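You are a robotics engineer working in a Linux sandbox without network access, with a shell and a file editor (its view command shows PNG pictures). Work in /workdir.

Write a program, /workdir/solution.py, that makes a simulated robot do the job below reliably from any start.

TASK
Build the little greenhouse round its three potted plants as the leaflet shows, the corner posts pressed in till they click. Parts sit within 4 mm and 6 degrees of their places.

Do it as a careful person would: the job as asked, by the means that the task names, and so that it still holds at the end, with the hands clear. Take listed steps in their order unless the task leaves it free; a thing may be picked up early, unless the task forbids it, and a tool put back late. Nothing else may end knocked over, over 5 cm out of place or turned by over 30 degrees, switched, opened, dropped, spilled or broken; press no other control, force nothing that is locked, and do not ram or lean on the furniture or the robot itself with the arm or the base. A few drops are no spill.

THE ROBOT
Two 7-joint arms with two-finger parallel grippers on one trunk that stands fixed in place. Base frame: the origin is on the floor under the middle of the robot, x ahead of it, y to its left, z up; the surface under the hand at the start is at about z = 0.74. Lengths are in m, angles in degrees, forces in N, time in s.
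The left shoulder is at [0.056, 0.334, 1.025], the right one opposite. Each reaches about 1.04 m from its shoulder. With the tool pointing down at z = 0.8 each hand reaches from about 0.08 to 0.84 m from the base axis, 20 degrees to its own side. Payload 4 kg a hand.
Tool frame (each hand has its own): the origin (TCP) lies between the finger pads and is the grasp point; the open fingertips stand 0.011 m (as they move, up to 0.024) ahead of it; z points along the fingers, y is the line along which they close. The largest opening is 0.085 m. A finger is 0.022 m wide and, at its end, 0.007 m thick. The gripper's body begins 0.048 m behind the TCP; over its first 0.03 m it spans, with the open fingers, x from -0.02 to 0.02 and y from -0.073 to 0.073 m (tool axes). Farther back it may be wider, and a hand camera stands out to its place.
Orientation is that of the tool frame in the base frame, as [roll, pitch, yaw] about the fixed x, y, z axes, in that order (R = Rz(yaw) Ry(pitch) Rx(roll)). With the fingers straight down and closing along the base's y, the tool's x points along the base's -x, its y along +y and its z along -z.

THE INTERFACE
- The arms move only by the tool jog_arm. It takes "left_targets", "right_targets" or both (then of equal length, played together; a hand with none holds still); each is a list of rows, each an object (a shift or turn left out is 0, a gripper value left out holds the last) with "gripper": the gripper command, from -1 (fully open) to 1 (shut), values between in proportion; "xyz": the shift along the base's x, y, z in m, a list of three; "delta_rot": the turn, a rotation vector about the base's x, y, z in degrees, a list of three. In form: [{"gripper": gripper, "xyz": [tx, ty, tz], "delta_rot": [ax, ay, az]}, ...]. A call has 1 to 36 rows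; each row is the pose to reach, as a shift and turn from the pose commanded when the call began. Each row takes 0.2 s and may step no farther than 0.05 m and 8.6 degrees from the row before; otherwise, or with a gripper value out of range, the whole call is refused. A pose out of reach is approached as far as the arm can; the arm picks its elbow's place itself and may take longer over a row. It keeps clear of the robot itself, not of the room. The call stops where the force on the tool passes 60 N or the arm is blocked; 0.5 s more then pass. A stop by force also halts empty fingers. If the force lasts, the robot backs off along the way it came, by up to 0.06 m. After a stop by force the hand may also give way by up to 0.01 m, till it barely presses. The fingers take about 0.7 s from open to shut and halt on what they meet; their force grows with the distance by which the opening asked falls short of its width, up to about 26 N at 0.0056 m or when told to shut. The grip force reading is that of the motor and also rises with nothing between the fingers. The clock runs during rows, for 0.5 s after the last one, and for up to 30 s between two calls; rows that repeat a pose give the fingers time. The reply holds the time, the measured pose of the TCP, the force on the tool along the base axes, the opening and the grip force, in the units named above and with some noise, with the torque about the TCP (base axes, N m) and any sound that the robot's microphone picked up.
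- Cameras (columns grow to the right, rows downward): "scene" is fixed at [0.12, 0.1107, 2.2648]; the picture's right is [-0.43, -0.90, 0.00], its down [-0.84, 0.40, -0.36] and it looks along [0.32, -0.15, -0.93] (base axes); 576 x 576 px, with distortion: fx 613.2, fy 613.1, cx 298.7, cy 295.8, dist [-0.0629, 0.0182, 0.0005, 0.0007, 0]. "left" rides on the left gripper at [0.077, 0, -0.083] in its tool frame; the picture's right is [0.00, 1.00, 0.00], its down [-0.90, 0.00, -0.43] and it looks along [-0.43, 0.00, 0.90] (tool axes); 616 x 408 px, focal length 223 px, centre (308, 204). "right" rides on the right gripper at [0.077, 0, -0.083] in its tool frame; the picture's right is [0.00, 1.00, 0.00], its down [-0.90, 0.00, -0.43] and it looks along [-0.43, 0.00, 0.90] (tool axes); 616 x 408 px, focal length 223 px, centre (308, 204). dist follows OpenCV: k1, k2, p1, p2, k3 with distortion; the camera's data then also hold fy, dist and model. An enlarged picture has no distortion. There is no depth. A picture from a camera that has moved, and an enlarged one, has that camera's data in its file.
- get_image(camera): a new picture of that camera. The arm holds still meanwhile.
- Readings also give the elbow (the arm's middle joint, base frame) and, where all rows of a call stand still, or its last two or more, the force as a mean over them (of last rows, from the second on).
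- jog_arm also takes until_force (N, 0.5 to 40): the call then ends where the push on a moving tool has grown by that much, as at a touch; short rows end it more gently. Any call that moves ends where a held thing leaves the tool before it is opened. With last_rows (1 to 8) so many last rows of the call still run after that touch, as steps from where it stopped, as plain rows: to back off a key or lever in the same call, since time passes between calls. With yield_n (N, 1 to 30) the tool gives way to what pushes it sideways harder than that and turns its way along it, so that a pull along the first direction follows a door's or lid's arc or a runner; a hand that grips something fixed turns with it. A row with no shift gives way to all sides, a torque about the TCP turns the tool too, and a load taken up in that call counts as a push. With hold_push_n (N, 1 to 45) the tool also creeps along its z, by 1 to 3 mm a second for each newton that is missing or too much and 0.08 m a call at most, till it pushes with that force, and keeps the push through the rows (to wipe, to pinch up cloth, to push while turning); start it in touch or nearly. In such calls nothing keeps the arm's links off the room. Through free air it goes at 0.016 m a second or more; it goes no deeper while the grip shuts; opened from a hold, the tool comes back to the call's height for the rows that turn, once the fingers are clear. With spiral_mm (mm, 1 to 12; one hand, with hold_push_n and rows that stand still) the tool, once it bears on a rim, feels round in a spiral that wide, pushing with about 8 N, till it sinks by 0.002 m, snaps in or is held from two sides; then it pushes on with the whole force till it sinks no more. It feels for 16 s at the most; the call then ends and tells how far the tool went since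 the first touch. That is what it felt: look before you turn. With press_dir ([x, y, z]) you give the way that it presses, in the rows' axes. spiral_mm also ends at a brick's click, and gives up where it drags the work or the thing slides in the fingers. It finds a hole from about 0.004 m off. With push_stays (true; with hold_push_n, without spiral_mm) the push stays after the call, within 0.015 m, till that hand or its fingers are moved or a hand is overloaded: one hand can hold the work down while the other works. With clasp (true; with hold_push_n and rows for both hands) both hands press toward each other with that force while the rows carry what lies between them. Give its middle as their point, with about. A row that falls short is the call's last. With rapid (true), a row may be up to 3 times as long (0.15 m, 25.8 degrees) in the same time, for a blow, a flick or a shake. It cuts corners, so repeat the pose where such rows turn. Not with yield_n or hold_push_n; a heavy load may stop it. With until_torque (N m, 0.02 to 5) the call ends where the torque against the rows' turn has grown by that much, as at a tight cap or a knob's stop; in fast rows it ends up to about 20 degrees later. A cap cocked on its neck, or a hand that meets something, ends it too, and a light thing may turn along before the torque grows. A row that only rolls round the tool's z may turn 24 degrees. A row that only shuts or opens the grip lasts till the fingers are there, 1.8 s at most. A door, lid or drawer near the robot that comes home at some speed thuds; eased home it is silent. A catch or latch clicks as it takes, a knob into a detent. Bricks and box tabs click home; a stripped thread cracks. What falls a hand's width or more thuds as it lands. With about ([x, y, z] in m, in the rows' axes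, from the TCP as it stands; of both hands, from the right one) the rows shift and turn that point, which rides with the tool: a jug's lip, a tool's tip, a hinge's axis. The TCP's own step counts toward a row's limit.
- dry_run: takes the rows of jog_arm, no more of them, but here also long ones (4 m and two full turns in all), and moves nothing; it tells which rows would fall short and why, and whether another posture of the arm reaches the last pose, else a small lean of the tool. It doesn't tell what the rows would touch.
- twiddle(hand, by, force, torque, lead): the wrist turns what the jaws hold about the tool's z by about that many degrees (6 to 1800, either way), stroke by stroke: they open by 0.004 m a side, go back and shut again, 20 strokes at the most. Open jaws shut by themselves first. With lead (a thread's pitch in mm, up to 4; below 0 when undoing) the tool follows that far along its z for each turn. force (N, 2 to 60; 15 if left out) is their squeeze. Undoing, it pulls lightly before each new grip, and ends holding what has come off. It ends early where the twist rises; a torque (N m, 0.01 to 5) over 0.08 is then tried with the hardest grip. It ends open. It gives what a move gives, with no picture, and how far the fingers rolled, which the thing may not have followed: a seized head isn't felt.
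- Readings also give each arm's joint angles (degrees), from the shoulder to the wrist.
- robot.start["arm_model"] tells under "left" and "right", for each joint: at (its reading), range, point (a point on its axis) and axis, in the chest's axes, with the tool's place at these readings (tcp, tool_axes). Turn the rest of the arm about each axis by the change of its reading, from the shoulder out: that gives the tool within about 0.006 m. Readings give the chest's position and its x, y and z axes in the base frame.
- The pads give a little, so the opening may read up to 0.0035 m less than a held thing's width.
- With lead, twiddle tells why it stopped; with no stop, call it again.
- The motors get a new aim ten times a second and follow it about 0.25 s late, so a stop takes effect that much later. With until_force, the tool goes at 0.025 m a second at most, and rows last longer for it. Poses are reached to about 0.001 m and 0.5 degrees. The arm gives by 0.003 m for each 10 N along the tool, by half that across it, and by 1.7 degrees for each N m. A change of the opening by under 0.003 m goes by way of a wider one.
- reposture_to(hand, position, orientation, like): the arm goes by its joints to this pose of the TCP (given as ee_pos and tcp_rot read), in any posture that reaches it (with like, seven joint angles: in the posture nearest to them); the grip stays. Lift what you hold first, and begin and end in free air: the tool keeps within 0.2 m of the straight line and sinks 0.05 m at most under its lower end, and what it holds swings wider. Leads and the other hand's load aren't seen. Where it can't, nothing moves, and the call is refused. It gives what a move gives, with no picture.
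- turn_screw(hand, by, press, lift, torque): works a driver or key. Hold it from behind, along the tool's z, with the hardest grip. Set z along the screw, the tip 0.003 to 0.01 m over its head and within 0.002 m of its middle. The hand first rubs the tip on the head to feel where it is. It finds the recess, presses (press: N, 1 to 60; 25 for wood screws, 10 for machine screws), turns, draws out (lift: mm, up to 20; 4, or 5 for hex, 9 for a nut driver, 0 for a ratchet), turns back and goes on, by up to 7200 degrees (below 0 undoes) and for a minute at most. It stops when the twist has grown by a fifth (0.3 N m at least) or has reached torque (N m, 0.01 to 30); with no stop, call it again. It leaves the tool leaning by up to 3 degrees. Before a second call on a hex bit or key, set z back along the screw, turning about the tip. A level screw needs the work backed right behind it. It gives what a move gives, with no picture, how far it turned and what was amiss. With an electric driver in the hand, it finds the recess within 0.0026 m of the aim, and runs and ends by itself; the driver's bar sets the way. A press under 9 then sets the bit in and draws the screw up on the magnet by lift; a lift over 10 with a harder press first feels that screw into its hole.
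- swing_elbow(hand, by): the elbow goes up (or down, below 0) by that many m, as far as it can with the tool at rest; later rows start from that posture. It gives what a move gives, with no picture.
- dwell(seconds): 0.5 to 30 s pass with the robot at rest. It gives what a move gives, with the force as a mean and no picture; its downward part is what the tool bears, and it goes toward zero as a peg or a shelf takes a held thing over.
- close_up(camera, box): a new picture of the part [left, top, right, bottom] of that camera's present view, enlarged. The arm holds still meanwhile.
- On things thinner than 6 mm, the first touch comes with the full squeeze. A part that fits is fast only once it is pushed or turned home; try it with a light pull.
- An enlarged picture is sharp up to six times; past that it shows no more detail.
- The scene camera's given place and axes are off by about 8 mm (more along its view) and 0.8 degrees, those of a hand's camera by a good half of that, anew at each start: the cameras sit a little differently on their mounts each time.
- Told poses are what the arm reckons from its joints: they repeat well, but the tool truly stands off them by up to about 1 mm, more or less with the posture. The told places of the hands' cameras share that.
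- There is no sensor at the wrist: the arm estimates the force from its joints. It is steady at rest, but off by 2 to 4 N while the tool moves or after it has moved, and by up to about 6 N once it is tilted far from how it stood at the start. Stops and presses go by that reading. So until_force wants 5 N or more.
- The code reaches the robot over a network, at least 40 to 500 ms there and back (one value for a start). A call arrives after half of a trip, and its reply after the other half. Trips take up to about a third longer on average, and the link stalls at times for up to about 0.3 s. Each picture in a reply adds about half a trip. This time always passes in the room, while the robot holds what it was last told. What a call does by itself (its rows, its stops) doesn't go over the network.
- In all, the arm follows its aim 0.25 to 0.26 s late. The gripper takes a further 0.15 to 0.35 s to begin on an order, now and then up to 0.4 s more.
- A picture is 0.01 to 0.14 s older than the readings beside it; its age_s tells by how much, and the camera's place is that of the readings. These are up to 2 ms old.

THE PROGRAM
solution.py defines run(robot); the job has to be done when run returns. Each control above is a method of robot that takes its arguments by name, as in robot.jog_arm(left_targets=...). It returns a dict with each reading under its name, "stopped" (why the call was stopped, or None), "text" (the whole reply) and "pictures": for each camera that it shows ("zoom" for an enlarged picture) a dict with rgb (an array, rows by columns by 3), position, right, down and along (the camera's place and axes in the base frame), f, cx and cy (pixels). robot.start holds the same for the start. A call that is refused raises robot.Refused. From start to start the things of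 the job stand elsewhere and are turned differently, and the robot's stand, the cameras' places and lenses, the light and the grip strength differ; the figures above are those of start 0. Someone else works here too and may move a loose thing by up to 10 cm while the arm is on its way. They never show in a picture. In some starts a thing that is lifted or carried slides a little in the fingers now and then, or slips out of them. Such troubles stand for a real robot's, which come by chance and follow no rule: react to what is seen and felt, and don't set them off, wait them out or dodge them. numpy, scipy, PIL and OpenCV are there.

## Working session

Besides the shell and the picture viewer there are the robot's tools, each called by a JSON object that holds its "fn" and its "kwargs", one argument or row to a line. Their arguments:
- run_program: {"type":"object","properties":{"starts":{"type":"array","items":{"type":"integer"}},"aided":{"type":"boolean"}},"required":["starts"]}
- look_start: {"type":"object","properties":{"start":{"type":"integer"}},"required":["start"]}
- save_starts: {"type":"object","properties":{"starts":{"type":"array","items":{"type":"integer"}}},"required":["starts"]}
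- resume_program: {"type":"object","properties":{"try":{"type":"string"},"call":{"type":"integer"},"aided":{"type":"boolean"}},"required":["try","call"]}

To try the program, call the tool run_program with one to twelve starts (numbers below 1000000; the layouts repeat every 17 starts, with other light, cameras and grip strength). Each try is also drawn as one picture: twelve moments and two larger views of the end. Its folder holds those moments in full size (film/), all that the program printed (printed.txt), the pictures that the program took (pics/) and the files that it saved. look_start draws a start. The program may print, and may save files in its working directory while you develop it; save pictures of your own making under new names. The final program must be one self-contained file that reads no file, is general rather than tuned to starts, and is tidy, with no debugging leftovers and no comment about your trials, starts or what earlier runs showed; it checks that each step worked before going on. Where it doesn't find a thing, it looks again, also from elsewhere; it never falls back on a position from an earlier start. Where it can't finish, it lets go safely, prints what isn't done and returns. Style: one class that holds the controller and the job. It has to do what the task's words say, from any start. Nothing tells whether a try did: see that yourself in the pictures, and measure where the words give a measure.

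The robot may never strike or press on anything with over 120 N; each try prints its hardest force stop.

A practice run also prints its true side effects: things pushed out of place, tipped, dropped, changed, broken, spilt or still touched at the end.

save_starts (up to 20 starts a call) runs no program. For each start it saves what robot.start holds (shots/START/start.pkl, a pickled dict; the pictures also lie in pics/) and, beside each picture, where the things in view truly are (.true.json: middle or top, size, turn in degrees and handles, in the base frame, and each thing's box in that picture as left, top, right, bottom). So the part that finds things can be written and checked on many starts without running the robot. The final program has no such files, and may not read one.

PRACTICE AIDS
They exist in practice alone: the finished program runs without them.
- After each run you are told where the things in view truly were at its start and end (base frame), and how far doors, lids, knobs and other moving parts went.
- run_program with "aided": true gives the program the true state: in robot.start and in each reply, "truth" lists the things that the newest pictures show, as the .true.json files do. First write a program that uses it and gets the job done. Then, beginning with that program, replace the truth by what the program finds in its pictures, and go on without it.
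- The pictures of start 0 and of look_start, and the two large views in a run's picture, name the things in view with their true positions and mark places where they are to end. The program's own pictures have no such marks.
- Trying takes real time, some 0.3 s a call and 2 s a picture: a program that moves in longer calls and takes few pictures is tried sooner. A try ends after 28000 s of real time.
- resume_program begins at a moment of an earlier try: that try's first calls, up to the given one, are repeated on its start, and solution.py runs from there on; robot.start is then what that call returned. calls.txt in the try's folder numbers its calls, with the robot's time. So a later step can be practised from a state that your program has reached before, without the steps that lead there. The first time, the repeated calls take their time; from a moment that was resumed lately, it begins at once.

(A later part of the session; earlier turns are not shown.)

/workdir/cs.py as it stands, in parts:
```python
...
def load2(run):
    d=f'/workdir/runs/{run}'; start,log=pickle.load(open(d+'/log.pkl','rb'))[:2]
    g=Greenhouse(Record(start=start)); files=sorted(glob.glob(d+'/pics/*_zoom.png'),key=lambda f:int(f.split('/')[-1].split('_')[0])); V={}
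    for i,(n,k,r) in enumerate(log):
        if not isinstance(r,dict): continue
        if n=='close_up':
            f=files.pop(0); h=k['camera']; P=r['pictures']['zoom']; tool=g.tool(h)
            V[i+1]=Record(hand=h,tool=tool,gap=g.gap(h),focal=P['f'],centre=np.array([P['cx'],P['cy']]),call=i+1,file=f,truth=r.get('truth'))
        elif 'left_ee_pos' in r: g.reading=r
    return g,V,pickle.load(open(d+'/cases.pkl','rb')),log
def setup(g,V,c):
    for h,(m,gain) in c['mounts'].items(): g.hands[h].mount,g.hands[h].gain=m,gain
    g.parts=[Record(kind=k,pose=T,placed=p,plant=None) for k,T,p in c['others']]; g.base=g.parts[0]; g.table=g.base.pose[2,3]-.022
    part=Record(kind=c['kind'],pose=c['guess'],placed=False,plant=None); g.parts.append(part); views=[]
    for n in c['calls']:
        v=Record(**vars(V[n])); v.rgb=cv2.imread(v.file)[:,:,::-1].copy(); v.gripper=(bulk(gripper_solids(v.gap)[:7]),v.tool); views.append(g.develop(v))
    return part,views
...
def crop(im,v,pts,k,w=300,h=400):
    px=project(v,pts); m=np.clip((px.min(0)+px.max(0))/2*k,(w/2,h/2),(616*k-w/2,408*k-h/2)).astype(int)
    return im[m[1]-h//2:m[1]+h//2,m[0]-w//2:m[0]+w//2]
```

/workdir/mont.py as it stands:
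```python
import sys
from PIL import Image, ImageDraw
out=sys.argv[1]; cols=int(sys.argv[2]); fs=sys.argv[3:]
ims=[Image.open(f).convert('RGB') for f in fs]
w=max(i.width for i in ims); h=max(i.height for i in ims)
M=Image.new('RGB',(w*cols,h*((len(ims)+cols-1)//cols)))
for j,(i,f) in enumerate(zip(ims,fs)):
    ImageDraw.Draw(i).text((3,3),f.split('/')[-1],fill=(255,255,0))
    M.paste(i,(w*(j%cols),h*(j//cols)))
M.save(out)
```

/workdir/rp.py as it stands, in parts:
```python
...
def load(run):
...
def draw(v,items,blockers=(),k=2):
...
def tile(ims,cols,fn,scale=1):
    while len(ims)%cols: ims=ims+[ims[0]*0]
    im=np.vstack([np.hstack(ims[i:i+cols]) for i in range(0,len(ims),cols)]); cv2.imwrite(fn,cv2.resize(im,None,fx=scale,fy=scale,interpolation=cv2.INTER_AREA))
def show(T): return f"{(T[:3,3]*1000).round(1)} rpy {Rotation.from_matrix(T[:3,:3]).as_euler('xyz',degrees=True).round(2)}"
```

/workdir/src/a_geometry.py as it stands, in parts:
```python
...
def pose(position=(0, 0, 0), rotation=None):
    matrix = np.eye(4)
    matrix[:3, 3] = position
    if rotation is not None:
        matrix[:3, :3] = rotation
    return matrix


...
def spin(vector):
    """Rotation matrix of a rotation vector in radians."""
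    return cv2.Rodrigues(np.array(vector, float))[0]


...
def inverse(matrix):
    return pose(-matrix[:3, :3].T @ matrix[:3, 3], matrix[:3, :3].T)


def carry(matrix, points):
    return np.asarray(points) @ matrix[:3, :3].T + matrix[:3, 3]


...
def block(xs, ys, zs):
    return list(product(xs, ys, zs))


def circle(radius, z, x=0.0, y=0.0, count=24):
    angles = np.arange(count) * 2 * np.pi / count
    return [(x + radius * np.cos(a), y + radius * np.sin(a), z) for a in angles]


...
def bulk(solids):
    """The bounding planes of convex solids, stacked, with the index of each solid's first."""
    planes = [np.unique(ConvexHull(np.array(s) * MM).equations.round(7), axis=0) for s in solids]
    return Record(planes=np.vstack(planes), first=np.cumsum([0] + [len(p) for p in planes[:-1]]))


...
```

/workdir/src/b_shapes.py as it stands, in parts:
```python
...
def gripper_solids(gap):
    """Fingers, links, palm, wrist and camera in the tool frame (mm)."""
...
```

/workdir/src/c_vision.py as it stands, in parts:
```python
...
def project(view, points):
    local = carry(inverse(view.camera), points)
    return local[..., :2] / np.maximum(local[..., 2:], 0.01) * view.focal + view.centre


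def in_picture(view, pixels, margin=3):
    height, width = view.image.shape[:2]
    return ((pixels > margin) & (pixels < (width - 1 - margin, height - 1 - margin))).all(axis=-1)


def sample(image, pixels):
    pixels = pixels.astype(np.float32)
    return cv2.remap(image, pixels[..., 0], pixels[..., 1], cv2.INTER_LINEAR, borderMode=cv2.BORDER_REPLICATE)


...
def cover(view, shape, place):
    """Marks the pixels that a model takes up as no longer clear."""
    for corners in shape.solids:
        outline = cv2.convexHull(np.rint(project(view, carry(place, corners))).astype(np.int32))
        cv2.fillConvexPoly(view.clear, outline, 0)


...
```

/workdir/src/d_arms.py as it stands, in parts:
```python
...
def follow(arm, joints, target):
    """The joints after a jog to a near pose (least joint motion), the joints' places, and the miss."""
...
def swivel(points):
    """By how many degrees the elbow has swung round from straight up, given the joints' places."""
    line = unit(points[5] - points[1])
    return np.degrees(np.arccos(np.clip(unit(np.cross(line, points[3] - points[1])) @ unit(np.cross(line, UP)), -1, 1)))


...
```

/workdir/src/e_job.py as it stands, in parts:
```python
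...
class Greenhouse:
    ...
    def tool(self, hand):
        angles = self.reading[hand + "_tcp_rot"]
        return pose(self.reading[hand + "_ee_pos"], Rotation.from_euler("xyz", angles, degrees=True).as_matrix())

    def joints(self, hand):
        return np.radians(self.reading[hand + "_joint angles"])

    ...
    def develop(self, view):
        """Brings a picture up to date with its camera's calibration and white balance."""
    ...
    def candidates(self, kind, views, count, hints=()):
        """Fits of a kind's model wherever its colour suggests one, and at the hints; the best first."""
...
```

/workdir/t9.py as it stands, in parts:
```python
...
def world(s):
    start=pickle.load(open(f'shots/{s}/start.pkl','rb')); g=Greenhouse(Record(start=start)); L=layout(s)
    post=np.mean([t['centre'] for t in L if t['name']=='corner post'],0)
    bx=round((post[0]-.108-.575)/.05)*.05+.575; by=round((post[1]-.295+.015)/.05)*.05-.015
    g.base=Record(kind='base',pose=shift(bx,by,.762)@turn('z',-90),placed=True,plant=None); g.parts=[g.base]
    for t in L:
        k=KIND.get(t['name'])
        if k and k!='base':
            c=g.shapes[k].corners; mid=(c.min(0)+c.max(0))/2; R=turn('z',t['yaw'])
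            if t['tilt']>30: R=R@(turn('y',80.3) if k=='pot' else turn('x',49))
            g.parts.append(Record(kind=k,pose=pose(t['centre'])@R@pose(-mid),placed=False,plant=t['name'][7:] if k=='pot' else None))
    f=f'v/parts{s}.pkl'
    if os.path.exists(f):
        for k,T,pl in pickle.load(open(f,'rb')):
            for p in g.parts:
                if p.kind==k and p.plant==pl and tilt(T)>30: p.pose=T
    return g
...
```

View /workdir/v/a.png

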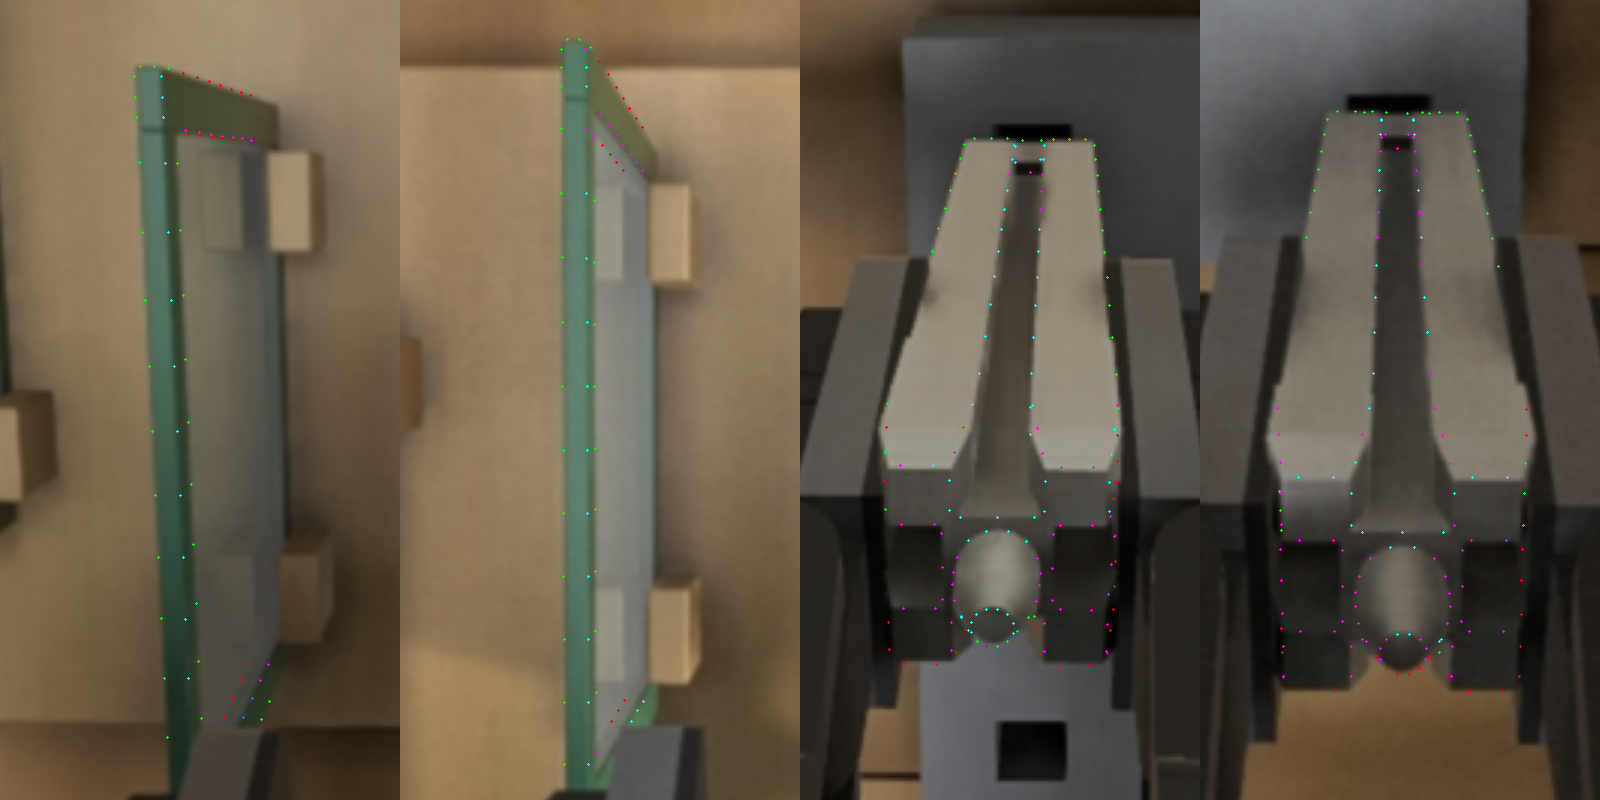

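```bash
cd /workdir && cat > t15.py <<'EOF'
from cs import *
run=sys.argv[1]; start,log=pickle.load(open(f'runs/{run}/log.pkl','rb'))[:2]
for n in range(int(sys.argv[2]),int(sys.argv[3])+1):
    name,k,r=log[n-1]
    if name=='close_up': continue
    h='left' if 'left_targets' in k or k.get('hand')=='left' else 'right'
    T=k.get(h+'_targets',[])
    print(n,h,len(T),r['time_s'],np.round(r[h+'_ee_pos'],3),np.round(r[h+'_tcp_rot']),'gap',r[h+'_finger_gap'],'q',np.round(r[h+'_joint angles']),'elb',np.round(r[h+'_elbow'],2),(r['stopped'] or '')[:70])
EOF
python3 t15.py 010_start13 285 290; python3 t15.py 010_start6 678 700; python3 t15.py 010_start2 463 470; grep -h survey runs/010_start10/dev.txt | tail -3;  cat pic.py
```

```text
285 left 1 488.3 [0.579 0.331 0.826] [180. -12.  90.] gap 0.02 q [ 32.  49.  45.  90. -26.  54. -73.] elb [0.34 0.16 1.3 ] 
286 left 1 489.7 [0.58  0.331 0.826] [180. -12.  90.] gap 0.0028 q [ 33.  49.  46.  90. -26.  54. -74.] elb [0.33 0.16 1.3 ] 
287 left 6 491.6 [0.58  0.331 0.856] [180. -12.  90.] gap 0.0028 q [ 34.  47.  47.  88. -24.  58. -74.] elb [0.32 0.16 1.31] 
288 left 27 495.1 [0.594 0.248 0.999] [-176.   -3.   39.] gap 0.0 q [ 30.  36.  35.  69. -15.  80. -37.] elb [0.28 0.21 1.36] stopped in row 14 (left hand): the held thing left the tool; the comma
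289 left 2 496.7 [0.594 0.248 0.999] [-176.   -3.   39.] gap 0.0128 q [ 30.  36.  35.  69. -15.  80. -37.] elb [0.28 0.21 1.36] 
290 left 5 498.4 [0.594 0.249 1.06 ] [-176.   -3.   39.] gap 0.0128 q [ 28.  35.  35.  60. -14.  90. -37.] elb [0.28 0.22 1.37] 
678 left 16 956.3 [0.495 0.397 0.85 ] [-179.  -31.  -32.] gap 0.0135 q [-43.  30. -21. 126. -64.  17. 119.] elb [0.21 0.47 1.39] 
679 left 23 961.5 [0.494 0.397 0.795] [-179.  -31.  -32.] gap 0.0135 q [-60.  49. -48. 128. -72.  -8. 135.] elb [0.21 0.61 1.31] 
680 left 2 962.8 [0.494 0.397 0.795] [-179.  -31.  -32.] gap 0.0275 q [-60.  49. -48. 128. -72.  -8. 135.] elb [0.21 0.61 1.31] 
681 left 5 964.4 [0.495 0.397 0.855] [-179.  -31.  -33.] gap 0.0275 q [-42.  29. -20. 126. -62.  19. 117.] elb [0.2  0.47 1.4 ] 
682 left 5 965.9 [0.494 0.397 0.935] [-179.  -31.  -33.] gap 0.0275 q [-35.  17.  -9. 120. -46.  34.  95.] elb [0.16 0.4  1.43] 
683 left 8 969.9 [0.413 0.145 1.044] [180. -28.   0.] gap 0.0853 q [  6.  -0. -35. 114.  25.  47. -55.] elb [0.05 0.34 1.45] 
684 left 1 970.6 [0.413 0.145 1.044] [180. -28.   0.] gap 0.0853 q [  6.  -0. -35. 114.  25.  47. -55.] elb [0.05 0.34 1.45] 
686 left 1 971.4 [0.413 0.145 1.044] [180. -28.   0.] gap 0.0853 q [  6.  -0. -35. 114.  25.  47. -55.] elb [0.05 0.34 1.45] 
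688 left 7 973.7 [0.414 0.435 1.044] [-180.  -28.   -0.] gap 0.0853 q [  3.  -9.  25. 121. -10.  42.  29.] elb [-0.    0.34  1.44] 
689 left 1 974.5 [0.414 0.435 1.044] [-180.  -28.   -0.] gap 0.0853 q [  3.  -9.  25. 122. -10.  41.  29.] elb [-0.    0.34  1.44] 
691 left 1 975.3 [0.414 0.435 1.044] [-180.  -28.   -0.] gap 0.0853 q [  3.  -9.  25. 122. -10.  41.  29.] elb [-0.    0.34  1.44] 
693 left 5 977.1 [0.568 0.314 1.053] [180. -15.  -0.] gap 0.0853 q [12. 17. 14. 88. -5. 61.  3.] elb [0.18 0.31 1.43] 
694 left 1 977.9 [0.567 0.314 1.053] [180. -15.  -0.] gap 0.0853 q [12. 17. 14. 88. -5. 61.  3.] elb [0.18 0.31 1.43] 
696 left 1 978.7 [0.567 0.314 1.053] [180. -15.  -0.] gap 0.0853 q [12. 17. 14. 88. -5. 61.  3.] elb [0.18 0.31 1.43] 
698 right 6 981.5 [ 0.539 -0.417  1.072] [179. -13.   1.] gap 0.0853 q [121. -25. 112.  87.  27.  70. -10.] elb [ 0.16 -0.47  1.41] stopped in row 6 (right hand): the arm was blocked (upper arm on somet
699 left 4 982.9 [0.452 0.215 1.045] [180. -28.   0.] gap 0.0853 q [ 30.  -2.   5. 116.  18.  42. -36.] elb [0.05 0.34 1.45] 
700 left 1 983.6 [0.453 0.216 1.045] [180. -28.   0.] gap 0.0853 q [ 30.  -2.   5. 116.  17.  42. -35.] elb [0.05 0.34 1.44] 
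463 left 1 885.2 [0.467 0.156 0.816] [-130.    9.  101.] gap 0.0167 q [ 12.  66.   8.  59. -26. 103. -97.] elb [0.44 0.25 1.19] 
465 left 3 887.5 [0.418 0.147 0.817] [-130.   10.  101.] gap 0.0167 q [ 14.  61.   8.  73. -27.  95. -94.] elb [0.42 0.25 1.23] 
466 left 13 891.1 [0.371 0.13  0.777] [-130.   10.  101.] gap 0.018 q [ 17.  61.   7.  84. -28.  85. -92.] elb [0.41 0.23 1.23] 
467 left 1 892.3 [0.371 0.13  0.777] [-130.    9.  101.] gap 0.0183 q [ 17.  61.   7.  83. -28.  85. -92.] elb [0.41 0.23 1.23] 
469 left 5 895.0 [0.37  0.13  0.855] [-130.   10.  101.] gap 0.0167 q [ 17.  52.   7.  84. -28.  91. -95.] elb [0.38 0.24 1.28] 
470 left 25 901.2 [0.436 0.103 1.046] [180. -28.   0.] gap 0.0853 q [ 38.   5.  -7. 109.  26.  49. -59.] elb [0.09 0.31 1.44] 
#464 t=773 survey cap[423 254 749]
#495 t=810 survey cap[423 253 748]
#525 t=841 survey cap[423 254 748]
import sys,glob,pickle,subprocess
run=sys.argv[1]; start,log=pickle.load(open(f'runs/{run}/log.pkl','rb'))
calls=[i+1 for i,(n,k,r) in enumerate(log) if n=='close_up']; F=dict(zip(calls,sorted(glob.glob(f'runs/{run}/pics/*_zoom.png'),key=lambda f:int(f.split('/')[-1].split('_')[0]))))
subprocess.run(['python3','mont.py','v/a.png','3' if len(sys.argv)>6 else '2']+[F[int(c)] for c in sys.argv[2:]])
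```

```bash
cd /workdir && cat > t16.py <<'EOF'
from cs import *
run='010_start6'; start,log=pickle.load(open(f'runs/{run}/log.pkl','rb'))[:2]; g=Greenhouse(Record(start=start))
last=None
for n in range(590,698):
    name,k,r=log[n-1]
    if name=='close_up': continue
    g.reading=r
    if ('right_targets' in k and len(k['right_targets'])>2) or k.get('hand')=='right': print(n,name[:3],np.round(r['right_ee_pos'],3),np.round(r['right_tcp_rot']),np.round(r['right_joint angles']),np.round(r['right_elbow'],2))
k=log[697][1]; T=g.tool('right'); q=g.joints('right'); arm=g.hands['right'].arm
for t in k['right_targets']:
    row=pose(T[:3,3]+t['xyz'],spin(np.radians(t['delta_rot']))@T[:3,:3]); q,p,m=follow(arm,q,row); print(np.degrees(q).round(),p[2].round(3),p[3].round(3),round(swivel(p)))
print(log[697][2]['text'][-600:]); print(np.degrees(arm.limits).T)
EOF
python3 t16.py; ls runs/010_start6/film
```

```text
592 jog [ 0.558 -0.205  0.816] [180.  -1.   0.] [ 34.  45.  32.  92. -28.  51.   9.] [ 0.31 -0.17  1.32]
593 jog [0.579 0.084 0.944] [-180.  -24.   -0.] [ 67.  46.  43.  71. -18.  53. -31.] [ 0.18 -0.05  1.31]
599 jog [ 0.559 -0.205  0.826] [180.   2.   1.] [ 33.  45.  33.  88. -28.  56.   9.] [ 0.32 -0.17  1.32]
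600 jog [ 0.56  -0.205  0.786] [180.   2.   1.] [ 32.  49.  30.  90. -29.  52.  10.] [ 0.33 -0.17  1.3 ]
602 jog [ 0.559 -0.205  0.846] [180.   2.   1.] [ 33.  43.  32.  87. -26.  59.   8.] [ 0.31 -0.18  1.33]
603 jog [ 0.559 -0.205  0.926] [180.   2.   1.] [ 34.  38.  36.  82. -22.  70.   5.] [ 0.28 -0.19  1.36]
619 jog [ 0.59  -0.469  1.061] [-180.  -15.   -0.] [  7.  25.  38.  78. -24.  70.  33.] [ 0.24 -0.32  1.4 ]
624 jog [ 0.59  -0.108  1.06 ] [180. -15.  -0.] [ 48.  30.  38.  71. -15.  70. -13.] [ 0.21 -0.18  1.39]
629 jog [ 0.435 -0.329  1.052] [180. -28.   0.] [ 52. -14.  42. 121.  20.  43. -20.] [ 0.01 -0.41  1.43]
634 jog [ 0.531 -0.232  0.883] [180. -12.  -7.] [ 41.  30.  38. 107. -23.  38.   1.] [ 0.22 -0.19  1.39]
637 jog [ 0.541 -0.202  0.85 ] [180. -12.  -7.] [ 42.  35.  35. 106. -26.  35.  -1.] [ 0.25 -0.17  1.37]
638 jog [ 0.555 -0.204  0.786] [180. -12.  -7.] [ 36.  42.  28. 106. -30.  27.   3.] [ 0.3  -0.17  1.33]
643 jog [ 0.555 -0.205  0.816] [180. -12.  -7.] [ 38.  40.  32. 105. -30.  32.   4.] [ 0.28 -0.17  1.35]
645 jog [0.577 0.085 0.943] [-180.  -36.   -0.] [ 77.  45.  48.  83. -12.  37. -39.] [ 0.14 -0.04  1.32]
652 jog [0.578 0.084 0.905] [-180.  -36.    0.] [ 76.  48.  47.  86. -13.  31. -39.] [ 0.14 -0.03  1.3 ]
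654 jog [0.578 0.085 0.965] [180. -35.   0.] [ 77.  44.  48.  81. -11.  40. -38.] [ 0.14 -0.05  1.33]
668 jog [ 0.33  -0.419  1.081] [-180.   -0.   -0.] [ 69. -20.  66. 105.  18.  84.  -6.] [ 0.02 -0.46  1.42]
[ 77. -16.  77. 102.  16.  79.  -3.] [ 0.058 -0.39   1.227] [ 0.045 -0.441  1.43 ] 24
[ 90. -15.  92.  99.  15.  75.  -1.] [ 0.072 -0.384  1.228] [ 0.072 -0.432  1.433] 21
[103. -18. 102.  96.  18.  73.  -4.] [ 0.086 -0.39   1.225] [ 0.1   -0.447  1.427] 24
[112. -22. 107.  93.  22.  71.  -7.] [ 0.1   -0.398  1.22 ] [ 0.128 -0.465  1.418] 27
[119. -26. 111.  89.  26.  70. -10.] [ 0.114 -0.404  1.214] [ 0.157 -0.478  1.407] 30
[124. -29. 114.  85.  29.  68. -12.] [ 0.128 -0.408  1.208] [ 0.185 -0.487  1.395] 33
ht_ft_torque: [-0.09, 0.13, 0.15]
right_finger_gap: 0.0853
right_gripper_force: 0.0
right_joint angles: [120.9, -25.2, 111.8, 87.4, 26.8, 70.3, -10.3]
right_elbow: [0.161, -0.4719, 1.4082]
right joints allow a turn about the tool's z of: [190.0, -220.0]
the right upper arm leant on something, up to 48 N
chest position: [-0.0, 0.0002, 1.0247]
chest axes: [[1.0, 0.0, 0.0], [0.0, 1.0, 0.0], [0.0, 0.0, 1.0]]
hardest press of base, trunk or arm so far: 46 N
stops so far: 1
stopped in row 6 (right hand): the arm was blocked (upper arm on something outside); the commanded pose is now the measured one
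[[-175. -126. -175.    2. -175. -117. -175.]
 [ 175.  126.  175.  145.  175.  117.  175.]]
00_0s.png
01_36s.png
02_74s.png
03_131s.png
04_192s.png
05_265s.png
06_371s.png
07_519s.png
08_716s.png
09_839s.png
10_981s.png
11_1094s.png
```

View /workdir/runs/010_start6/film/10_981s.png

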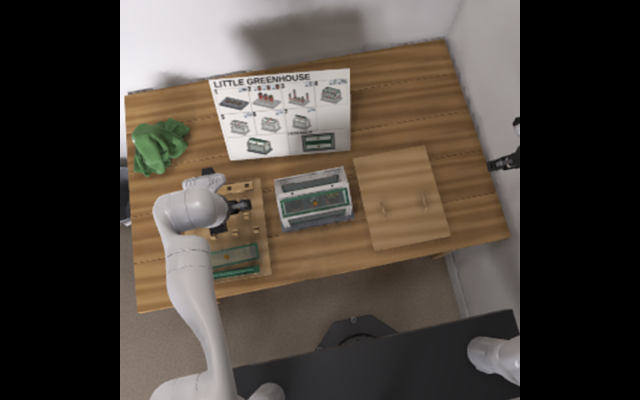

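```bash
cd /workdir && cat > t17.py <<'EOF'
from cs import *
ims=[]
for s in (0,6,14,13,3,16):
    st=pickle.load(open(f'shots/{s}/start.pkl','rb')); P=st['pictures']['scene']; im=P['rgb'][:,:,::-1].copy()
    cam=pose(P['position'],np.c_[P['right'],P['down'],P['along']]); K=np.array([[P['f'],0,P['cx']],[0,P.get('fy',P['f']),P['cy']],[0,0,1]])
    for y,c in ((-.64,(0,0,255)),(-.54,(0,255,0))):
        pts=carry(inverse(cam),np.array([(x,y,.74) for x in np.linspace(.2,1,30)])); px=cv2.projectPoints(pts,np.zeros(3),np.zeros(3),K,np.array(P.get('dist',[0]*5),float))[0][:,0]
        for u in px: cv2.circle(im,tuple(u.astype(int).tolist()),1,c,-1)
    cv2.putText(im,str(s),(5,30),0,1,(0,0,255),2); ims.append(im); print(s,np.round(st['right_elbow'],2),np.round(st['right_ee_pos'],2))
tile(ims,3,'v/a.png',.85)
EOF
python3 t17.py
```

```text
0 [ 0.3  -0.46  1.35] [ 0.56 -0.29  0.99]
6 [ 0.21 -0.27  1.41] [ 0.45 -0.07  1.08]
14 [ 0.3  -0.33  1.37] [ 0.53 -0.12  1.01]
13 [ 0.27 -0.39  1.38] [ 0.51 -0.19  1.02]
3 [ 0.3  -0.29  1.37] [ 0.54 -0.09  1.02]
16 [ 0.2  -0.32  1.42] [ 0.44 -0.12  1.07]
```

View /workdir/v/a.png

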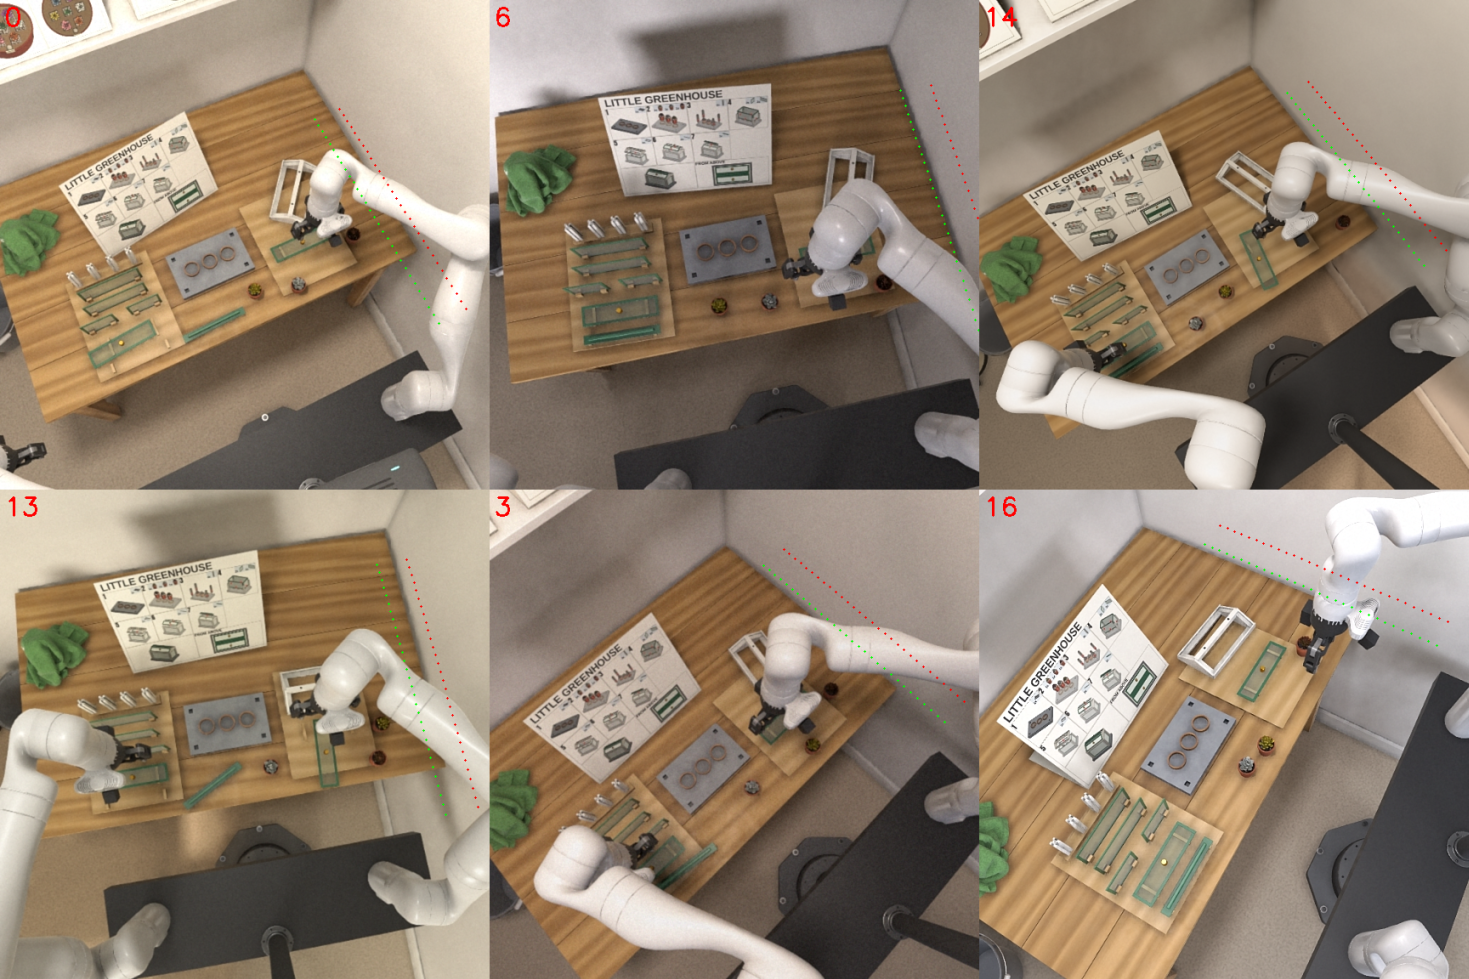

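```bash
cd /workdir && cat > t17.py <<'EOF'
from cs import *
from t9 import world
def find_wall(P):
    view=Record(camera=pose(P['position'],np.c_[P['right'],P['down'],P['along']]),focal=P['f'],centre=np.array([P['cx'],P['cy']]),image=P['rgb'].astype(np.float32))
    ys=np.arange(-0.75,-0.3,0.005); pts=np.array(block(ys,np.linspace(.45,.9,30),[.74])).reshape(len(ys),-1,3)
    c=sample(view.image,project(view,pts)); w=np.percentile((c[...,0]-c[...,2])/c.sum(-1),75,axis=1)
    return ys[np.argmax(w>(w.min()+w.max())/2)],w.min(),w.max(),in_picture(view,project(view,pts)).mean()
for s in sorted(int(x) for x in os.listdir('shots')):
    st=pickle.load(open(f'shots/{s}/start.pkl','rb')); y,a,b,i=find_wall(st['pictures']['scene']); by=world(s%17).base.pose[1,3]
    print(s,round(y-by,3),round(a,2),round(b,2),round(i,2),end=' | ')
EOF
python3 t17.py; cat > t18.py <<'EOF'
from cs import *
def views_of(g,V,c,calls):
    setup(g,V,c); out=[]
    for n in calls:
        v=Record(**vars(V[n])); v.rgb=cv2.imread(v.file)[:,:,::-1].copy(); v.gripper=(bulk(gripper_solids(v.gap)[:7]),v.tool); out.append(g.develop(v))
    return out
if __name__=='__main__':
  ims=[]
  for run,first in (('010_start2',70),('010_start10',0)):
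    g,V,C,log=load2(run); c=[c for c in C if c['calls'][-1]>first][0]; calls=[n for n in sorted(V) if n>first][:12]; views=views_of(g,V,c,calls)
    g.parts=[p for p in g.parts if p.kind!='cap']
    for v,p in product(views,g.parts):
        if p.kind!='base': cover(v,g.shapes[p.kind],p.pose)
    F=g.candidates('cap',views,1); print(run,[(round(f.quality,2),show(f.pose)) for f in F[:4]])
    P=carry(F[0].pose,g.shapes['cap'].corners)
    vs=sorted(views,key=lambda v:-in_picture(v,project(v,P)).mean()*v.focal)[:2]
    for v in vs: ims.append(crop(draw(v,[(g.shapes['cap'],F[0].pose)],k=2),v,P,2,760,300))
  tile(ims,2,'v/a.png')
EOF
python3 t18.py
```

```text
0 -0.725 0.09 0.1 0.0 | 1 -0.735 0.06 0.06 0.0 | 2 -0.5 0.04 0.13 0.0 | 3 -0.835 0.04 0.09 0.0 | 4 -0.735 0.26 0.26 0.0 | 5 -0.54 0.06 0.08 0.0 | 6 -0.835 0.04 0.07 0.0 | 7 -0.605 0.04 0.11 0.0 | 8 -0.735 0.02 0.08 0.0 | 9 -0.735 -0.01 0.07 0.0 | 10 -0.835 0.15 0.17 0.0 | 11 -0.72 0.06 0.13 0.0 | 12 -0.735 0.04 0.04 0.0 | 13 -0.785 0.05 0.06 0.0 | 14 -0.885 0.11 0.15 0.0 | 15 -0.835 0.1 0.11 0.0 | 16 -0.835 0.04 0.04 0.0 | 010_start2 [(np.float64(0.89), '[351.2 127.7 756.2] rpy [49.49 -0.5  89.7 ]'), (np.float64(0.79), '[351.8 128.  751.4] rpy [-0.46  0.86 90.56]'), (np.float64(0.45), '[350.8  65.3 755.7] rpy [49.35 -1.72 88.74]'), (np.float64(0.37), '[353.   55.5 753.4] rpy [-0.56  0.64 90.54]')]
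010_start10 [(np.float64(0.56), '[416.6 252.4 746.8] rpy [ 48.37   0.72 102.76]'), (np.float64(0.44), '[419.3 252.5 751.3] rpy [ -2.3    0.1  103.02]'), (np.float64(0.13), '[838.8  38.4 758.1] rpy [ 0.33 -1.16 90.82]'), (np.float64(0.11), '[839.8 -35.  756.6] rpy [ 0.36  1.96 88.89]')]
```

View /workdir/v/a.png

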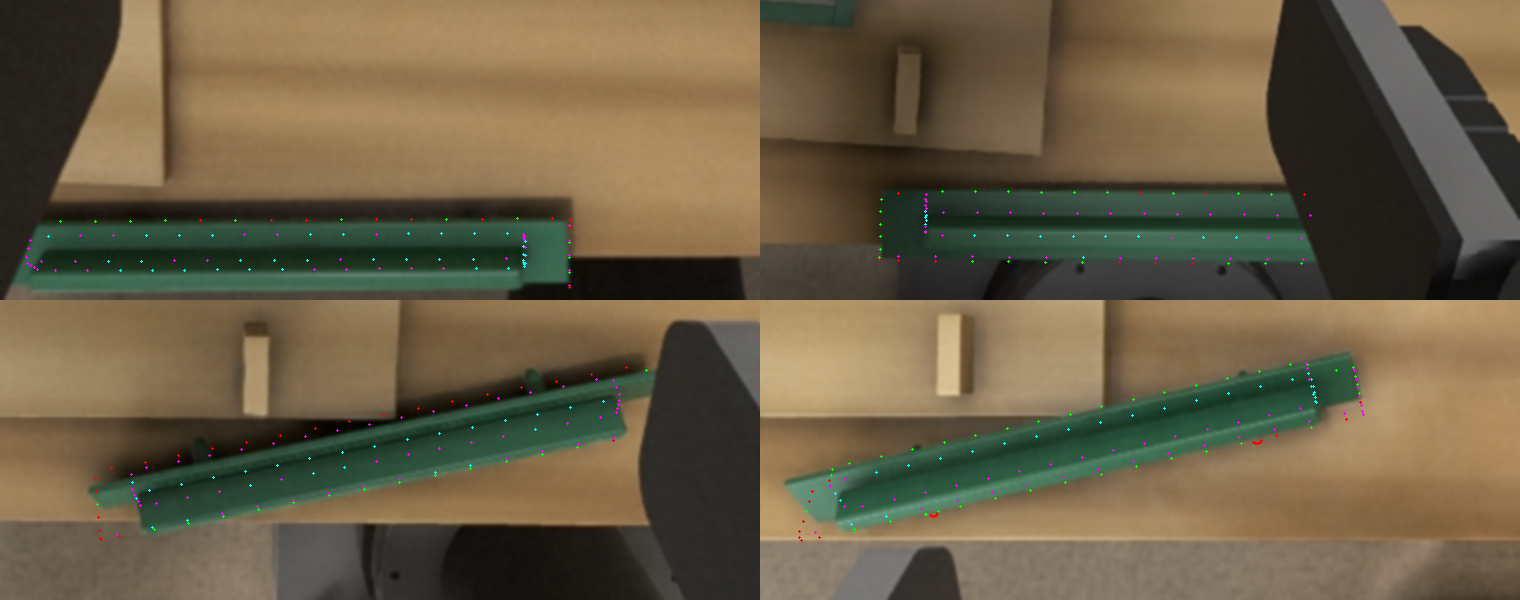

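```bash
cd /workdir && sed -i 's/pts=np.array(block(ys,np.linspace(.45,.9,30),\[.74\])).reshape(len(ys),-1,3)/pts=np.array(block(np.linspace(.45,.9,30),ys,[.74])).reshape(-1,len(ys),3)/; s/75,axis=1)/75,axis=0)/' t17.py && python3 t17.py; echo; python3 - <<'EOF'
from cs import *
# right arm margins to the wall in past runs
for d in sorted(glob.glob('runs/010*')):
    start,log=pickle.load(open(d+'/log.pkl','rb'))[:2]; C=pickle.load(open(d+'/cases.pkl','rb')); by=C[0]['others'][0][1][1,3]
    R=[r for n,k,r in log if isinstance(r,dict) and 'right_elbow' in r]
    print(d[9:],round(by,3),'elbow',round(min(r['right_elbow'][1] for r in R)-by+.625,3),'tcp',round(min(r['right_ee_pos'][1] for r in R)-by+.625,3),end=' | ')
EOF
```

```text
0 -0.585 0.06 0.27 1.0 | 1 -0.665 0.05 0.28 1.0 | 2 -0.625 0.05 0.27 0.89 | 3 -0.585 0.05 0.28 1.0 | 4 -0.6 0.1 0.3 0.74 | 5 -0.63 0.02 0.24 0.95 | 6 -0.62 0.03 0.26 0.8 | 7 -0.6 0.04 0.25 0.86 | 8 -0.625 0.03 0.26 1.0 | 9 -0.57 0.02 0.23 0.78 | 10 -0.595 0.09 0.37 0.93 | 11 -0.835 0.18 0.29 0.42 | 12 -0.61 0.06 0.28 1.0 | 13 -0.61 0.06 0.28 0.99 | 14 -0.62 0.06 0.27 1.0 | 15 -0.615 0.04 0.25 0.93 | 16 -0.595 0.01 0.23 1.0 | 
start0 -0.015 elbow 0.176 tcp 0.146 | start1 -0.015 elbow 0.17 tcp 0.149 | start10 0.085 elbow 0.125 tcp 0.069 | start11 0.085 elbow 0.06 tcp 0.119 | start12 -0.015 elbow 0.144 tcp 0.149 | start13 0.035 elbow 0.092 tcp 0.118 | start16 0.085 elbow 0.117 tcp 0.071 | start2 -0.015 elbow 0.203 tcp 0.174 | start6 0.084 elbow 0.069 tcp 0.071 | start7 -0.015 elbow 0.251 tcp 0.168 | start8 -0.015 elbow 0.199 tcp 0.22 | start9 -0.015 elbow 0.253 tcp 0.216 | 
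```

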